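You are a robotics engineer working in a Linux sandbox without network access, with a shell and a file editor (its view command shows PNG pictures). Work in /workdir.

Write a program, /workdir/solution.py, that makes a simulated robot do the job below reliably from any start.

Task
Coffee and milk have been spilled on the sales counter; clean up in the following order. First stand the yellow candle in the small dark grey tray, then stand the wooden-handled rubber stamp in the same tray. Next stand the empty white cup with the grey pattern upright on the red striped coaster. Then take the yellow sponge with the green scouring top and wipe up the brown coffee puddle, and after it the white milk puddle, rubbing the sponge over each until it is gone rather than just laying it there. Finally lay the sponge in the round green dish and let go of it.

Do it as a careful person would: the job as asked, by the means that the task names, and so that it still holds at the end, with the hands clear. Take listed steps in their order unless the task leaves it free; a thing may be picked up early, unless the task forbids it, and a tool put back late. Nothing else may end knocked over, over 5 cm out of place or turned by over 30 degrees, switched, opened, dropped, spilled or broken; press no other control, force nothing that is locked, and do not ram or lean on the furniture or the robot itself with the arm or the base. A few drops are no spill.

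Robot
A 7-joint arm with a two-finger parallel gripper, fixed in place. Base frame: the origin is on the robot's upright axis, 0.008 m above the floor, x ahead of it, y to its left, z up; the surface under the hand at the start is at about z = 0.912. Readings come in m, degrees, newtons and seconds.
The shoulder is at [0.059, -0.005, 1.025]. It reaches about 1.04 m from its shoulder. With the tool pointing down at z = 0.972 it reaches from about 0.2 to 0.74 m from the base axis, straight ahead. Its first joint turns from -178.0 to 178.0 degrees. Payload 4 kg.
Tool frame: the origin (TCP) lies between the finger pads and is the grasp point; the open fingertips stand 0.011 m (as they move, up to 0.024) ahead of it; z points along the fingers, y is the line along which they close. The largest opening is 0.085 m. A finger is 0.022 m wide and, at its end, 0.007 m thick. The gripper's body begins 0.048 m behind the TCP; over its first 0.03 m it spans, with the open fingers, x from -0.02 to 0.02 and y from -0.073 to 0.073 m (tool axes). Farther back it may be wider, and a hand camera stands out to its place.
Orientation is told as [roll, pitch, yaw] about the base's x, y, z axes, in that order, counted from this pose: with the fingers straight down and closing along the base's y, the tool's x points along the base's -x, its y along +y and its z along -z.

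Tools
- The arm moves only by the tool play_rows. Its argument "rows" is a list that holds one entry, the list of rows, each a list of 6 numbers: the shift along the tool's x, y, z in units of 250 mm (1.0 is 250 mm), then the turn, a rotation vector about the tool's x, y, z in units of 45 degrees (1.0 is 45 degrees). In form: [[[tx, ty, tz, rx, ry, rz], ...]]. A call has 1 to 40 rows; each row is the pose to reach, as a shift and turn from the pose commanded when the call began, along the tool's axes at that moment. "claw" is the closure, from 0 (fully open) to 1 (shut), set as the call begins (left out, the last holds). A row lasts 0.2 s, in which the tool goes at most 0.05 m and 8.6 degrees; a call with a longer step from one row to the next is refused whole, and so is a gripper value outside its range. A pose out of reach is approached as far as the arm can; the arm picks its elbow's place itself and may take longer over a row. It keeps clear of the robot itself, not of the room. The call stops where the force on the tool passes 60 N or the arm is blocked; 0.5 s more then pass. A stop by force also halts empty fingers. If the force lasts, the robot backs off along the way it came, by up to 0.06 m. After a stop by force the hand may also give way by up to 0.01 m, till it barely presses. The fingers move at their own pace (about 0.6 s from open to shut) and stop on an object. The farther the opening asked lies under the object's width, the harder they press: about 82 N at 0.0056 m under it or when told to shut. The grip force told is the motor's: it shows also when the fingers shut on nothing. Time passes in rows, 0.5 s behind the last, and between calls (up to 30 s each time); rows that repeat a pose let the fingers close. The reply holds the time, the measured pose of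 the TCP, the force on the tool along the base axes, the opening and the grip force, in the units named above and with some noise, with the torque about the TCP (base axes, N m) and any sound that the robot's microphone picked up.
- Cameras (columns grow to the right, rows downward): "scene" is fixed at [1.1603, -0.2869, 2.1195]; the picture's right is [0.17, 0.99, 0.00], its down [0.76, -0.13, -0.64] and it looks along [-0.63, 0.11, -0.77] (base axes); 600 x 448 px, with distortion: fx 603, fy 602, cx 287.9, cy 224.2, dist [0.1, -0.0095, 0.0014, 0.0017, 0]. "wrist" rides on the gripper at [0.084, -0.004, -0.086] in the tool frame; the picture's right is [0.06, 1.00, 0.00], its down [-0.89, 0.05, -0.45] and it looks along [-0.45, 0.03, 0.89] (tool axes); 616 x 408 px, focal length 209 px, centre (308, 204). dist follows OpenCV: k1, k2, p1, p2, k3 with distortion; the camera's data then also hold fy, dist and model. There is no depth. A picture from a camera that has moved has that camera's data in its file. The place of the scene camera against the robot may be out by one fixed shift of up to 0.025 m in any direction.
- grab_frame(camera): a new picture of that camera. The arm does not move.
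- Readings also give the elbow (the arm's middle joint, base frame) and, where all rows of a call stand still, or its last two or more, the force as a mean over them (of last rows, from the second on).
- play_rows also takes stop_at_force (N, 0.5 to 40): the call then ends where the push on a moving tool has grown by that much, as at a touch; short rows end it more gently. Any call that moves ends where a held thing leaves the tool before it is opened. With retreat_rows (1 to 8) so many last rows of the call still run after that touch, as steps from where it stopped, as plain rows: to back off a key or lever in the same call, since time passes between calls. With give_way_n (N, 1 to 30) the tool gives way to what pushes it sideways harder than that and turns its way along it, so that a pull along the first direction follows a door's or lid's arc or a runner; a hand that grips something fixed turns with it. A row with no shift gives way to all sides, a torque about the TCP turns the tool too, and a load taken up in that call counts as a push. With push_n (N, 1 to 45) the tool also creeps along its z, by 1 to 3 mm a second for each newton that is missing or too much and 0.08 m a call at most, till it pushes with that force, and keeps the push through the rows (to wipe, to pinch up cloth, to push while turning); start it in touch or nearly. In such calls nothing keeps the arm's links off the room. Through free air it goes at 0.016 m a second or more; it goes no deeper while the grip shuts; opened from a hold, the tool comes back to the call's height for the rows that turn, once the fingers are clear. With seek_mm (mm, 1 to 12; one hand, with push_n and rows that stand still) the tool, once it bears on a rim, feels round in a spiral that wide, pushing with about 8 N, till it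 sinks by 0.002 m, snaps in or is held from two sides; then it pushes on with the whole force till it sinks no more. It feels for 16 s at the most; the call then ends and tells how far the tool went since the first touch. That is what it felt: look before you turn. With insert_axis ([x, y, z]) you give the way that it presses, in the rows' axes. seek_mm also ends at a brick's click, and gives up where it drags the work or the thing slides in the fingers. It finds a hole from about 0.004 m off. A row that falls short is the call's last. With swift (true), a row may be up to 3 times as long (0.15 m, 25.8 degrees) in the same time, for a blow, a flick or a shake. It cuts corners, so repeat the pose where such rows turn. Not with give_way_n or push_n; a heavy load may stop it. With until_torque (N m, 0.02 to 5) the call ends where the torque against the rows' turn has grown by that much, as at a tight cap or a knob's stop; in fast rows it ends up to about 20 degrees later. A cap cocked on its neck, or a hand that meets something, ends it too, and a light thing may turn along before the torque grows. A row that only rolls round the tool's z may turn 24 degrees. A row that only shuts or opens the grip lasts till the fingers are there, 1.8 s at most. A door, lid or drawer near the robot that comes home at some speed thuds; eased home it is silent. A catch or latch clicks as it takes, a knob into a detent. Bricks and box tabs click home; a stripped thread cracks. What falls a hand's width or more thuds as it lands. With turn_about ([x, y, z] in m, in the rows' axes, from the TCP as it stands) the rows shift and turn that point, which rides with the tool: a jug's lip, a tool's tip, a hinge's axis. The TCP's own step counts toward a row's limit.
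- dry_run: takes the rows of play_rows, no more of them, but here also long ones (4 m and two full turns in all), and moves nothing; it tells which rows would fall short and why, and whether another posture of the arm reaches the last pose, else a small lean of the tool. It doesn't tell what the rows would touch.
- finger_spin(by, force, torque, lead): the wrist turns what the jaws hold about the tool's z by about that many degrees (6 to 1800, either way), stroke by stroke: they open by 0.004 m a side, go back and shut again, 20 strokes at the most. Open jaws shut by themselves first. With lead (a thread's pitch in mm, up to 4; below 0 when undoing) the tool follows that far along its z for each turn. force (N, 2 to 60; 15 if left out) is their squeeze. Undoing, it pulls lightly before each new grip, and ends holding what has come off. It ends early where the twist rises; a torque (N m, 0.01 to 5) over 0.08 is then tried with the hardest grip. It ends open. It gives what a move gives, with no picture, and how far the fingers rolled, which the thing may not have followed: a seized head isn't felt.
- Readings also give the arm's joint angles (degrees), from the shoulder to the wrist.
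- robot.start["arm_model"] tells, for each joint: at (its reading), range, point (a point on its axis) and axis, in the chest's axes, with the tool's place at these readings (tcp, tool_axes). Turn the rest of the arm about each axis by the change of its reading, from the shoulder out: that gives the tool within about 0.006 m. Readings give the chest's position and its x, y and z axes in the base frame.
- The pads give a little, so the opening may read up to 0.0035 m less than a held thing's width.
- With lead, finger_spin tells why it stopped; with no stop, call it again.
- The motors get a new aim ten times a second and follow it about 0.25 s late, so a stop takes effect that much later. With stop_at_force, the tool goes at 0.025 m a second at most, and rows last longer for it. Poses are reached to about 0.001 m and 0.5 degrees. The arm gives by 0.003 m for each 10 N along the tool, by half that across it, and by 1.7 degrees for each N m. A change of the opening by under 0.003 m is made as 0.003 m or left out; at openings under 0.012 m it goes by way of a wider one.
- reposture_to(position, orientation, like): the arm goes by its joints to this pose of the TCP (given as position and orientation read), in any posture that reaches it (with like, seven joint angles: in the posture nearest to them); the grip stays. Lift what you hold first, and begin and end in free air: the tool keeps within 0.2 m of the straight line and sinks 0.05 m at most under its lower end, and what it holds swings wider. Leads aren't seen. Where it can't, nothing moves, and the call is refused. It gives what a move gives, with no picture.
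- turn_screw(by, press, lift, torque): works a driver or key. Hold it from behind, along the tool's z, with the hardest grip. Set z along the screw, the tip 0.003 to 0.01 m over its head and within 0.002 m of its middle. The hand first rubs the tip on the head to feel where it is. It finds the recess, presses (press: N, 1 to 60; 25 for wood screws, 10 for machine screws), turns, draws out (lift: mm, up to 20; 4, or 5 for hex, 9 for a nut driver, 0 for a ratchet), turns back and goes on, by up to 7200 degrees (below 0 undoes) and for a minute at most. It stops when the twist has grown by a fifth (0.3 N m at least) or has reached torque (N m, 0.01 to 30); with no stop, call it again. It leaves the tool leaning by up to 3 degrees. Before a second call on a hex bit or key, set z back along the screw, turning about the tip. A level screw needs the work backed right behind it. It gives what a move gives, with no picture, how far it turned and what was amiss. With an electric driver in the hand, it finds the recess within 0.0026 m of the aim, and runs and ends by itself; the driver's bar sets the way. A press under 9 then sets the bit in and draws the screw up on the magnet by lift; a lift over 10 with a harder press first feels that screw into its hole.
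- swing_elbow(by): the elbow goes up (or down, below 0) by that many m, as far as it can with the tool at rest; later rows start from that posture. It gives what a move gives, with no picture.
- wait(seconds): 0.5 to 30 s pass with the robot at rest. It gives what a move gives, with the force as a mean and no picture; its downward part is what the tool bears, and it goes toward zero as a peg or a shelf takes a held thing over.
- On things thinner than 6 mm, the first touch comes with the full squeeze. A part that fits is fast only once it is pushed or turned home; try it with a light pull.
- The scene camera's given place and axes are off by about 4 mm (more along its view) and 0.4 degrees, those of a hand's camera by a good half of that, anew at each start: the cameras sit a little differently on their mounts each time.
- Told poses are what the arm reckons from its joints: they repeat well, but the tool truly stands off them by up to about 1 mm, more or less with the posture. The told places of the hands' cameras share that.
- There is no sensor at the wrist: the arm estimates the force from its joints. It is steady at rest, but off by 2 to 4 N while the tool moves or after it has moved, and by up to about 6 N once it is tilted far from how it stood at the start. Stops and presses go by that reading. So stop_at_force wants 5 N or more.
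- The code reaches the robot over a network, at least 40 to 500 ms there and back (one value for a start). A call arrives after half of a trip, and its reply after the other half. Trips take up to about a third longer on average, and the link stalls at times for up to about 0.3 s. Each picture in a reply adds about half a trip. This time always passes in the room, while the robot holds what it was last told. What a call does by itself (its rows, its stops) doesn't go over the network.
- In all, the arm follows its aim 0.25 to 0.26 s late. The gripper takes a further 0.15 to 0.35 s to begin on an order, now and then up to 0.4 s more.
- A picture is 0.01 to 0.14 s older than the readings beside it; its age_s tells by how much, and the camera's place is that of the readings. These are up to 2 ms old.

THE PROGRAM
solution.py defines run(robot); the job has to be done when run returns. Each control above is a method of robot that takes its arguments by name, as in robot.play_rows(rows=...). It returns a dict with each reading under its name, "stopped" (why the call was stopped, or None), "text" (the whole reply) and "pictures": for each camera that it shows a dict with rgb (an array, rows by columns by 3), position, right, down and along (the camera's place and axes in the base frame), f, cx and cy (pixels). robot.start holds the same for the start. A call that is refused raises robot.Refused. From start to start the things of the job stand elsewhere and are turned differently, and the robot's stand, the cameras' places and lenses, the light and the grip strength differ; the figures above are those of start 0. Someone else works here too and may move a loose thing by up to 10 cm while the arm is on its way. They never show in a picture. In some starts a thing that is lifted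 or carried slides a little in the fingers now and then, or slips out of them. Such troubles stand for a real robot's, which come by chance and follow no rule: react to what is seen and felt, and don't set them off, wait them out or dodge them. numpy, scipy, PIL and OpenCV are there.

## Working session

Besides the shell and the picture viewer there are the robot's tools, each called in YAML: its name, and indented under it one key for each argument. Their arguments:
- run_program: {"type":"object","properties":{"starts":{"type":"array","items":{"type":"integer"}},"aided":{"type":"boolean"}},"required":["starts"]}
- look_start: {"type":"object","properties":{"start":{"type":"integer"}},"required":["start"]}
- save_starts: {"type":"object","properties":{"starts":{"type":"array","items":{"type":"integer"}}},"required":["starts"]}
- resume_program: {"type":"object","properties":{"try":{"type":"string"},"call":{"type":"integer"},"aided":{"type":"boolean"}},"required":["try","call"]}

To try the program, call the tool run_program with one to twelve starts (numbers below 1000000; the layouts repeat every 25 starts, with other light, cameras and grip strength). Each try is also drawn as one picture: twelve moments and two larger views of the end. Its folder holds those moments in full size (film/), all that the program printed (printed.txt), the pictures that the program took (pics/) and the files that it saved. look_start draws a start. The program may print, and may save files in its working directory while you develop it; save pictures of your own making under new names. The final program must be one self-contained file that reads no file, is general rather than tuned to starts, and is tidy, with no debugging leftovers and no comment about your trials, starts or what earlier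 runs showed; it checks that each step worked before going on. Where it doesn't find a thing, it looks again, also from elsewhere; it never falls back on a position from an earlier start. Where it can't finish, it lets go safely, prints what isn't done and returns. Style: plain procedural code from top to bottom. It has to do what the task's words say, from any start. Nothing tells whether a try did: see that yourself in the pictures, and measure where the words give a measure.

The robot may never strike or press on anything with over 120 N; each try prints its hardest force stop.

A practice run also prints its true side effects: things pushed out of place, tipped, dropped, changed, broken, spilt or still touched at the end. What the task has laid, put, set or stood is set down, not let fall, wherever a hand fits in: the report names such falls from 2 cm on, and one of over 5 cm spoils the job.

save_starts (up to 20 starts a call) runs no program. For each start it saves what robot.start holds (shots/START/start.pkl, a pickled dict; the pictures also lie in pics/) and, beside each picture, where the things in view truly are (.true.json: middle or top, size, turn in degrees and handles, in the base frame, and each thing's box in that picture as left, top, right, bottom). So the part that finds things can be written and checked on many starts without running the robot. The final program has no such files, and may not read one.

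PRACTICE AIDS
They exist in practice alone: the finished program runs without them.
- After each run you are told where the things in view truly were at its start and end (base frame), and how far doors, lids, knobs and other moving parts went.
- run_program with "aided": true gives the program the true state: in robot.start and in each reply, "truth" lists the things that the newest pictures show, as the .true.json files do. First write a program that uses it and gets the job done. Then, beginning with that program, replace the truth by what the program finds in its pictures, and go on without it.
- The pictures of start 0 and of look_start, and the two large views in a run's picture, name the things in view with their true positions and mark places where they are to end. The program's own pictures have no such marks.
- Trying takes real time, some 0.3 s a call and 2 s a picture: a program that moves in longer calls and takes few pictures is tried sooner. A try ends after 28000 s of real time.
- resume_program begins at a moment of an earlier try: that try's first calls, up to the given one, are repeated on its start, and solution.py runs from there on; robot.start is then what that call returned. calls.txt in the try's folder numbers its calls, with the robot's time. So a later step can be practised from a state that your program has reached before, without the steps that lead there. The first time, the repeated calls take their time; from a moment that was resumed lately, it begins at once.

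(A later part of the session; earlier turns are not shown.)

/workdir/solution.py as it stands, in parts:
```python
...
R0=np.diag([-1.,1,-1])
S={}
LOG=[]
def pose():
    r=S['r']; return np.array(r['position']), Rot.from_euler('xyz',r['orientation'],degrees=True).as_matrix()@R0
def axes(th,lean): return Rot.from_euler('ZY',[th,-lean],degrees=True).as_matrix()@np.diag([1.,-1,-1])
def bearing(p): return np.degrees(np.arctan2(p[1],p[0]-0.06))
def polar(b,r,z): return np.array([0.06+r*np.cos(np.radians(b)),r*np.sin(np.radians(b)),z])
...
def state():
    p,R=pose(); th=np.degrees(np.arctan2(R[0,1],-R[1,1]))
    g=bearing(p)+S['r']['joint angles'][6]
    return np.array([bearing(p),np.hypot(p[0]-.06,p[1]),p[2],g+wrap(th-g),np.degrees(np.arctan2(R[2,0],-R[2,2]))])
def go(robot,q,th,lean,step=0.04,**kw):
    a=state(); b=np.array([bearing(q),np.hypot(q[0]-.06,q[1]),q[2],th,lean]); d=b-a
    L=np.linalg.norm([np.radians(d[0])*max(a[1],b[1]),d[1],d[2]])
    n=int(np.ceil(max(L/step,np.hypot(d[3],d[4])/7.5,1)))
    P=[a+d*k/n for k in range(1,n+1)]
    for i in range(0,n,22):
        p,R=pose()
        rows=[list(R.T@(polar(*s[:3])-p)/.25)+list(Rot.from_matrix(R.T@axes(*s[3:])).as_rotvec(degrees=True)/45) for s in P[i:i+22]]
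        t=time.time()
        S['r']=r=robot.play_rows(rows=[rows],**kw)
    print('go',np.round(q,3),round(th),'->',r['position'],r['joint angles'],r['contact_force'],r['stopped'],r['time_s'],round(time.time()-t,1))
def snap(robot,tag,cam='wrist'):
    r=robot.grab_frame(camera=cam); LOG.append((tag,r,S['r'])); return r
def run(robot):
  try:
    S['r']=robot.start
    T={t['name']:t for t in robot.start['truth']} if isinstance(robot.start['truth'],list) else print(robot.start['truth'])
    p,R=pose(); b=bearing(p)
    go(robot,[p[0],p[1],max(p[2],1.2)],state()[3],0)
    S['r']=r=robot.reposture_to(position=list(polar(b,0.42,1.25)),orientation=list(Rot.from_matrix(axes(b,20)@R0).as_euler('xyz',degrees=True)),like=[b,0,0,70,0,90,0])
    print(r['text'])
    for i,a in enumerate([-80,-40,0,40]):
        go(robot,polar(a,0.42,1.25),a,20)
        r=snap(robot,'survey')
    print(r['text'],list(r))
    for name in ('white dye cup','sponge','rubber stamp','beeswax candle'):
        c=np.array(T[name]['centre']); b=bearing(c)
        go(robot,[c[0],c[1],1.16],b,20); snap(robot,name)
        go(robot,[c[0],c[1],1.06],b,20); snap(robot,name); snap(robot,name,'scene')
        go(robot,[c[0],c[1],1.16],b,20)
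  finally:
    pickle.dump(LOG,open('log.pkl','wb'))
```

View /workdir/dev/a.png

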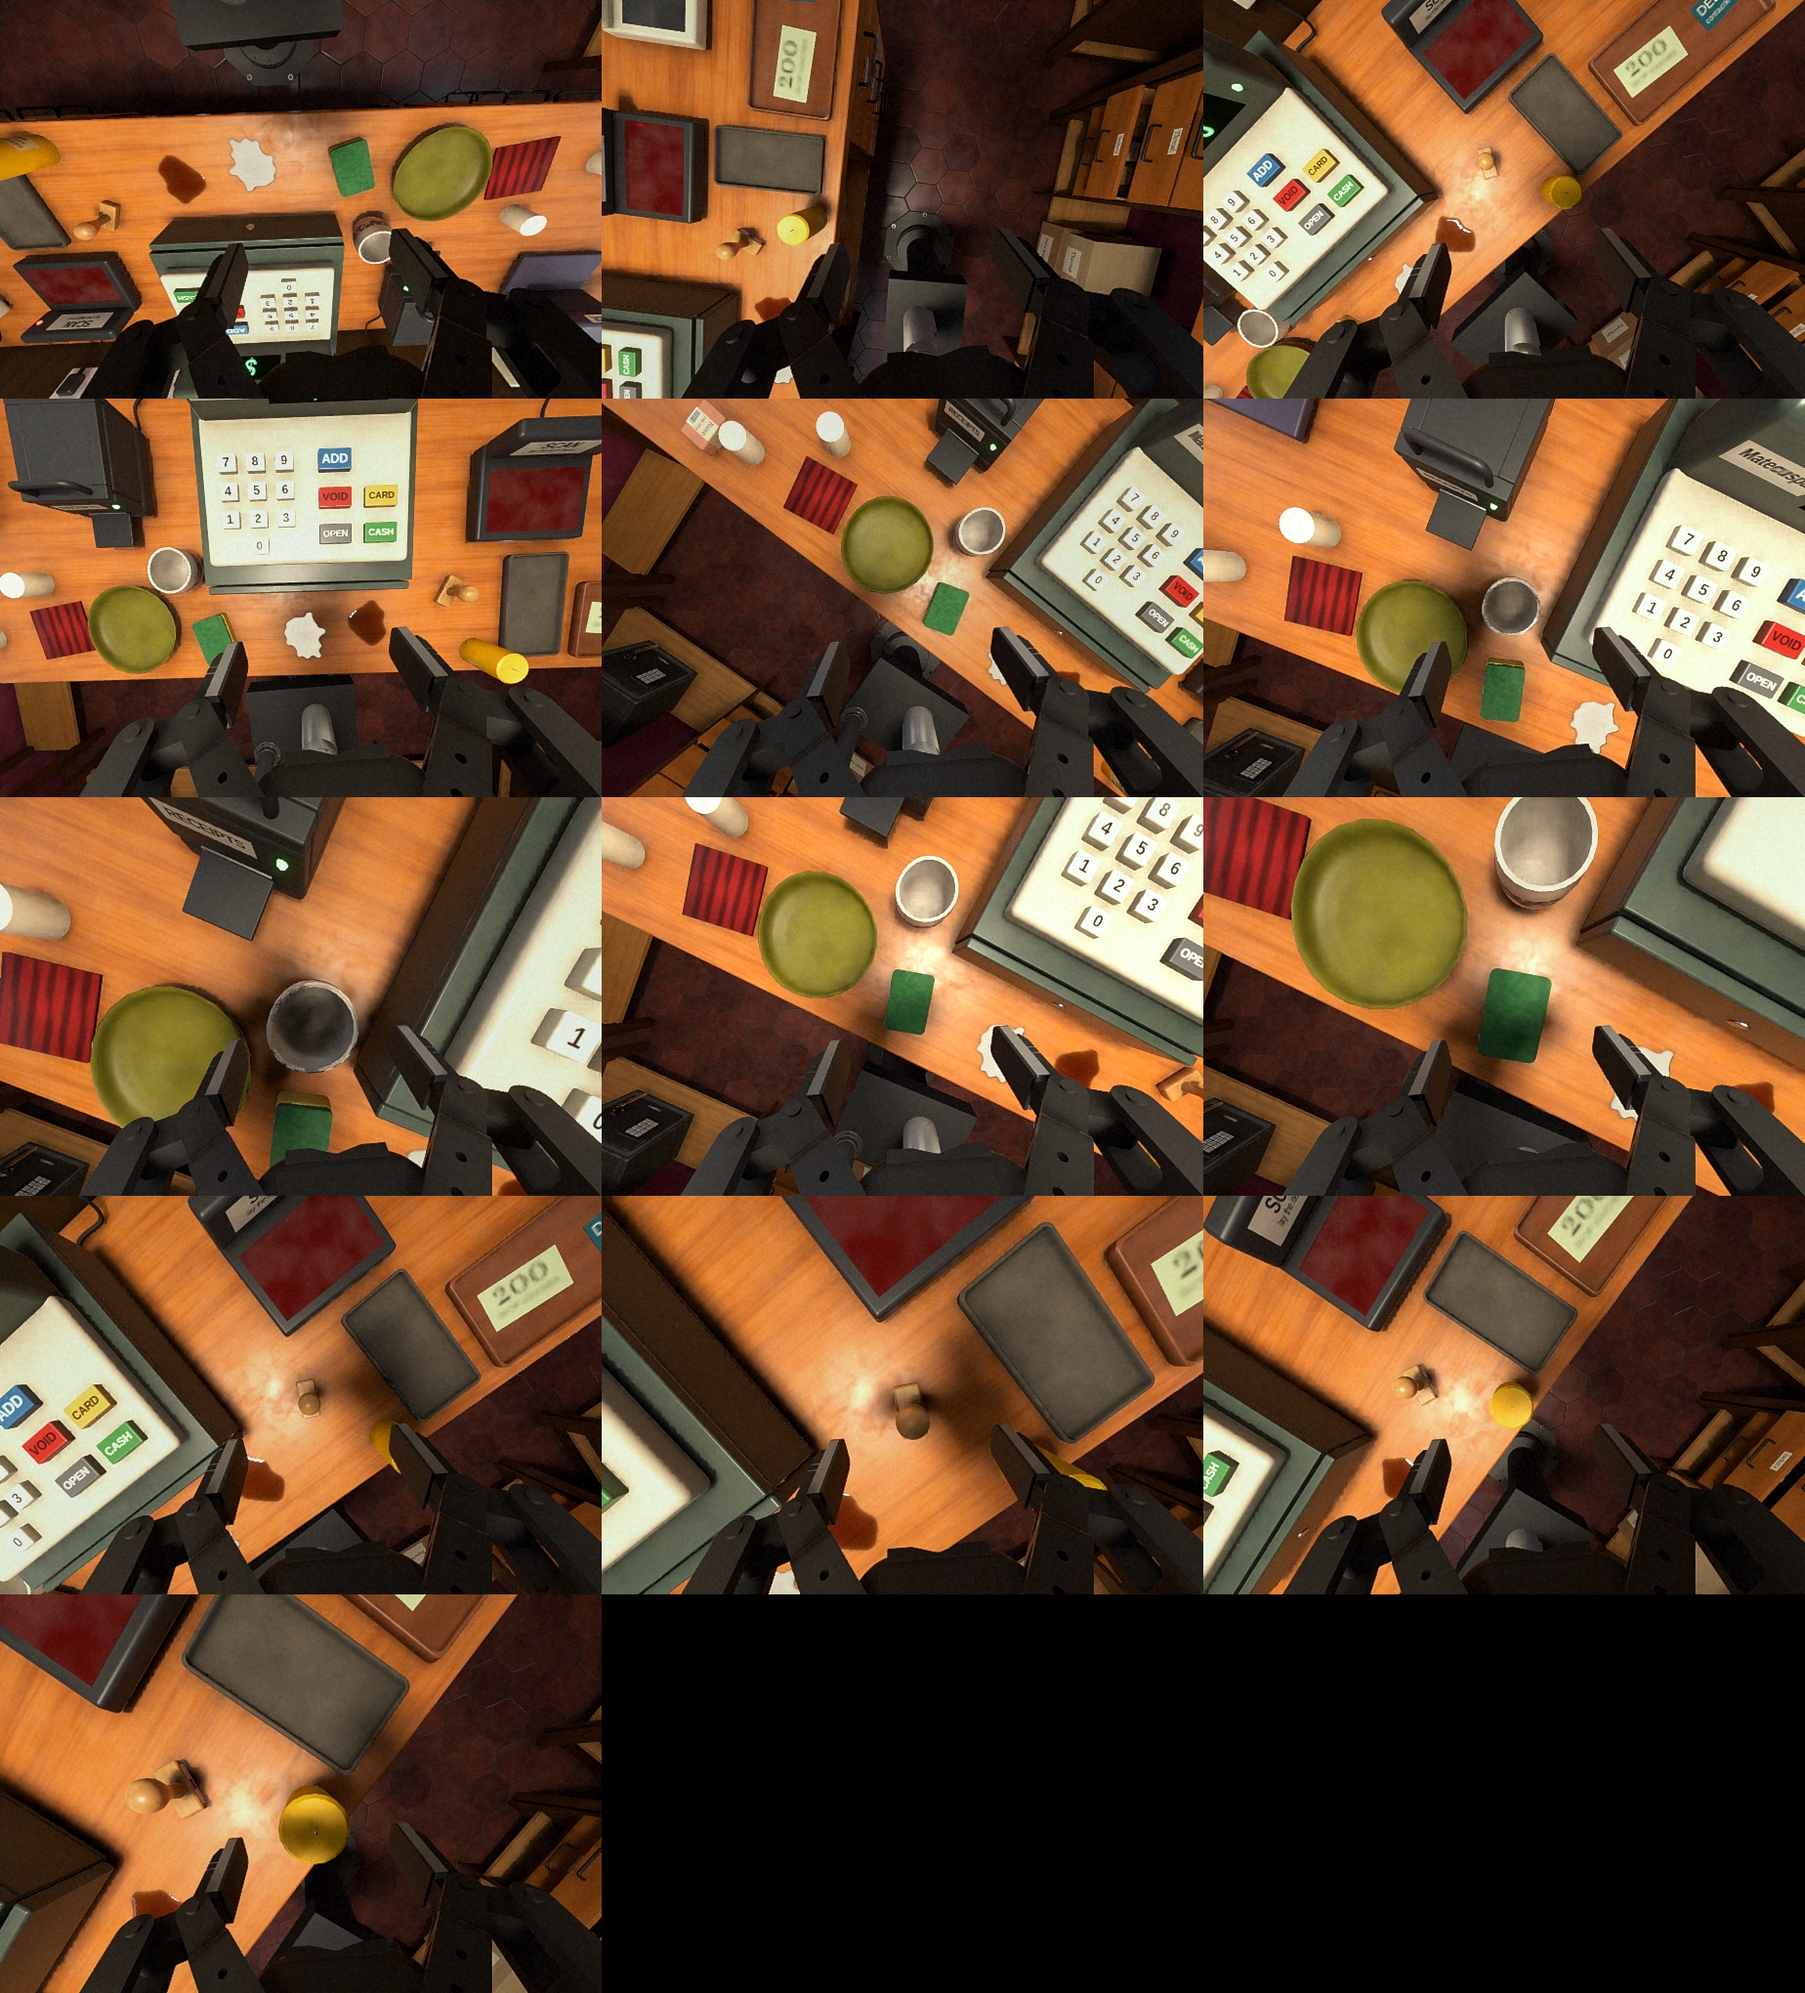

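View /workdir/dev/b.png

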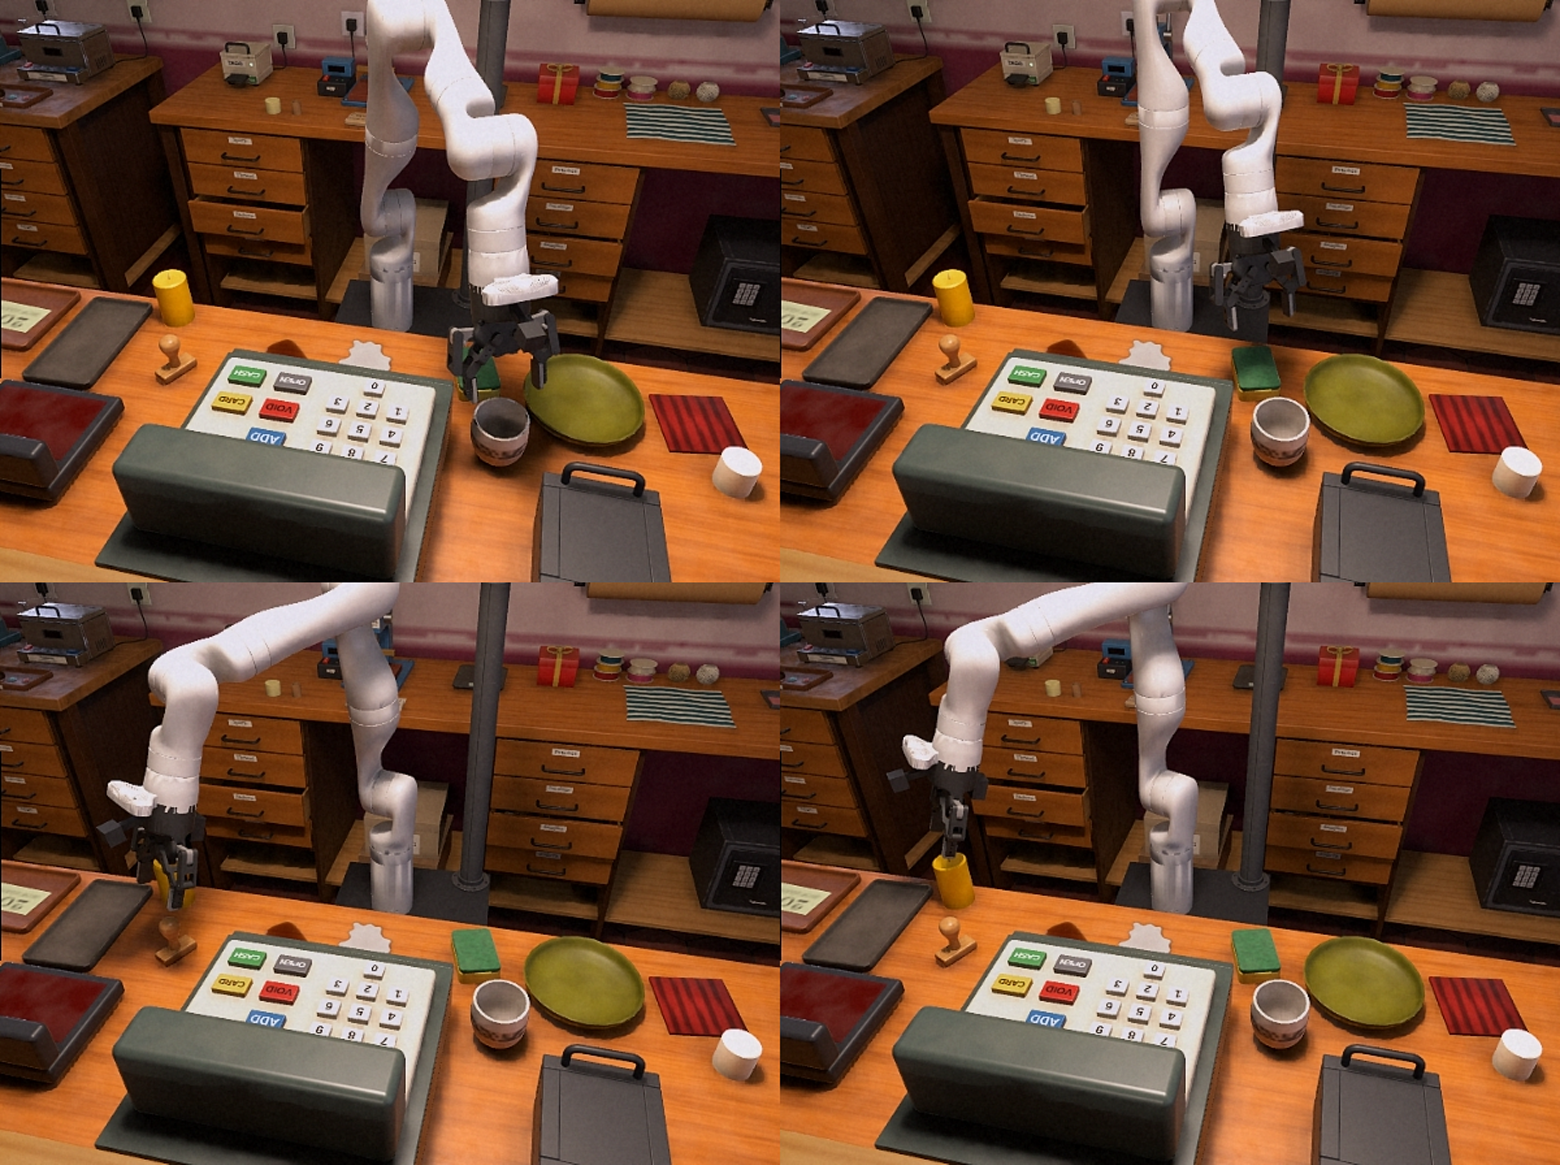

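```bash
cd /workdir; python3 - <<'E'
s=open('solution.py').read()
s=s.replace("    print('go',","    if np.linalg.norm(np.array(r['position'])-q)>0.01 or r['stopped']: print('go',")
a=s.index("def run(robot)")
s=s[:a]+'''def run(robot):
  try:
    S['r']=robot.start
    LOG.append(('start',robot.start,robot.start))
    T={t['name']:t for t in robot.start['truth']}
    p,R=pose(); b=bearing(p)
    go(robot,[p[0],p[1],max(p[2],1.2)],state()[3],0)
    S['r']=r=robot.reposture_to(position=list(polar(b,0.40,1.25)),orientation=list(Rot.from_matrix(axes(b,25)@R0).as_euler('xyz',degrees=True)),like=[b,0,0,70,0,90,0])
    for i,a in enumerate(np.arange(-75,76,25)*(1 if b<0 else -1)):
        go(robot,polar(a,0.40,1.25),a,25)
        r=snap(robot,'survey')
    names=['felted coaster','glazed dish','white dye cup','sponge','rubber stamp','beeswax candle','jewellery tray'][::1 if b<0 else -1]
    for name in names:
        c=np.array(T[name]['centre']); b=bearing(c); rr=np.hypot(c[0]-.06,c[1])
        go(robot,polar(b,np.clip(rr-0.1,0.3,0.6),1.16),b,25); snap(robot,name)
        if name in ('white dye cup','sponge','rubber stamp','beeswax candle'):
            go(robot,polar(b,min(rr,0.7),1.08),b,20 if rr>0.55 else 0); snap(robot,name+' close')
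            go(robot,polar(b,np.clip(rr-0.1,0.3,0.6),1.16),b,25)
  finally:
    pickle.dump(LOG,open('log.pkl','wb'))
'''
open('solution.py','w').write(s)
E
```

```text
(no output)
```

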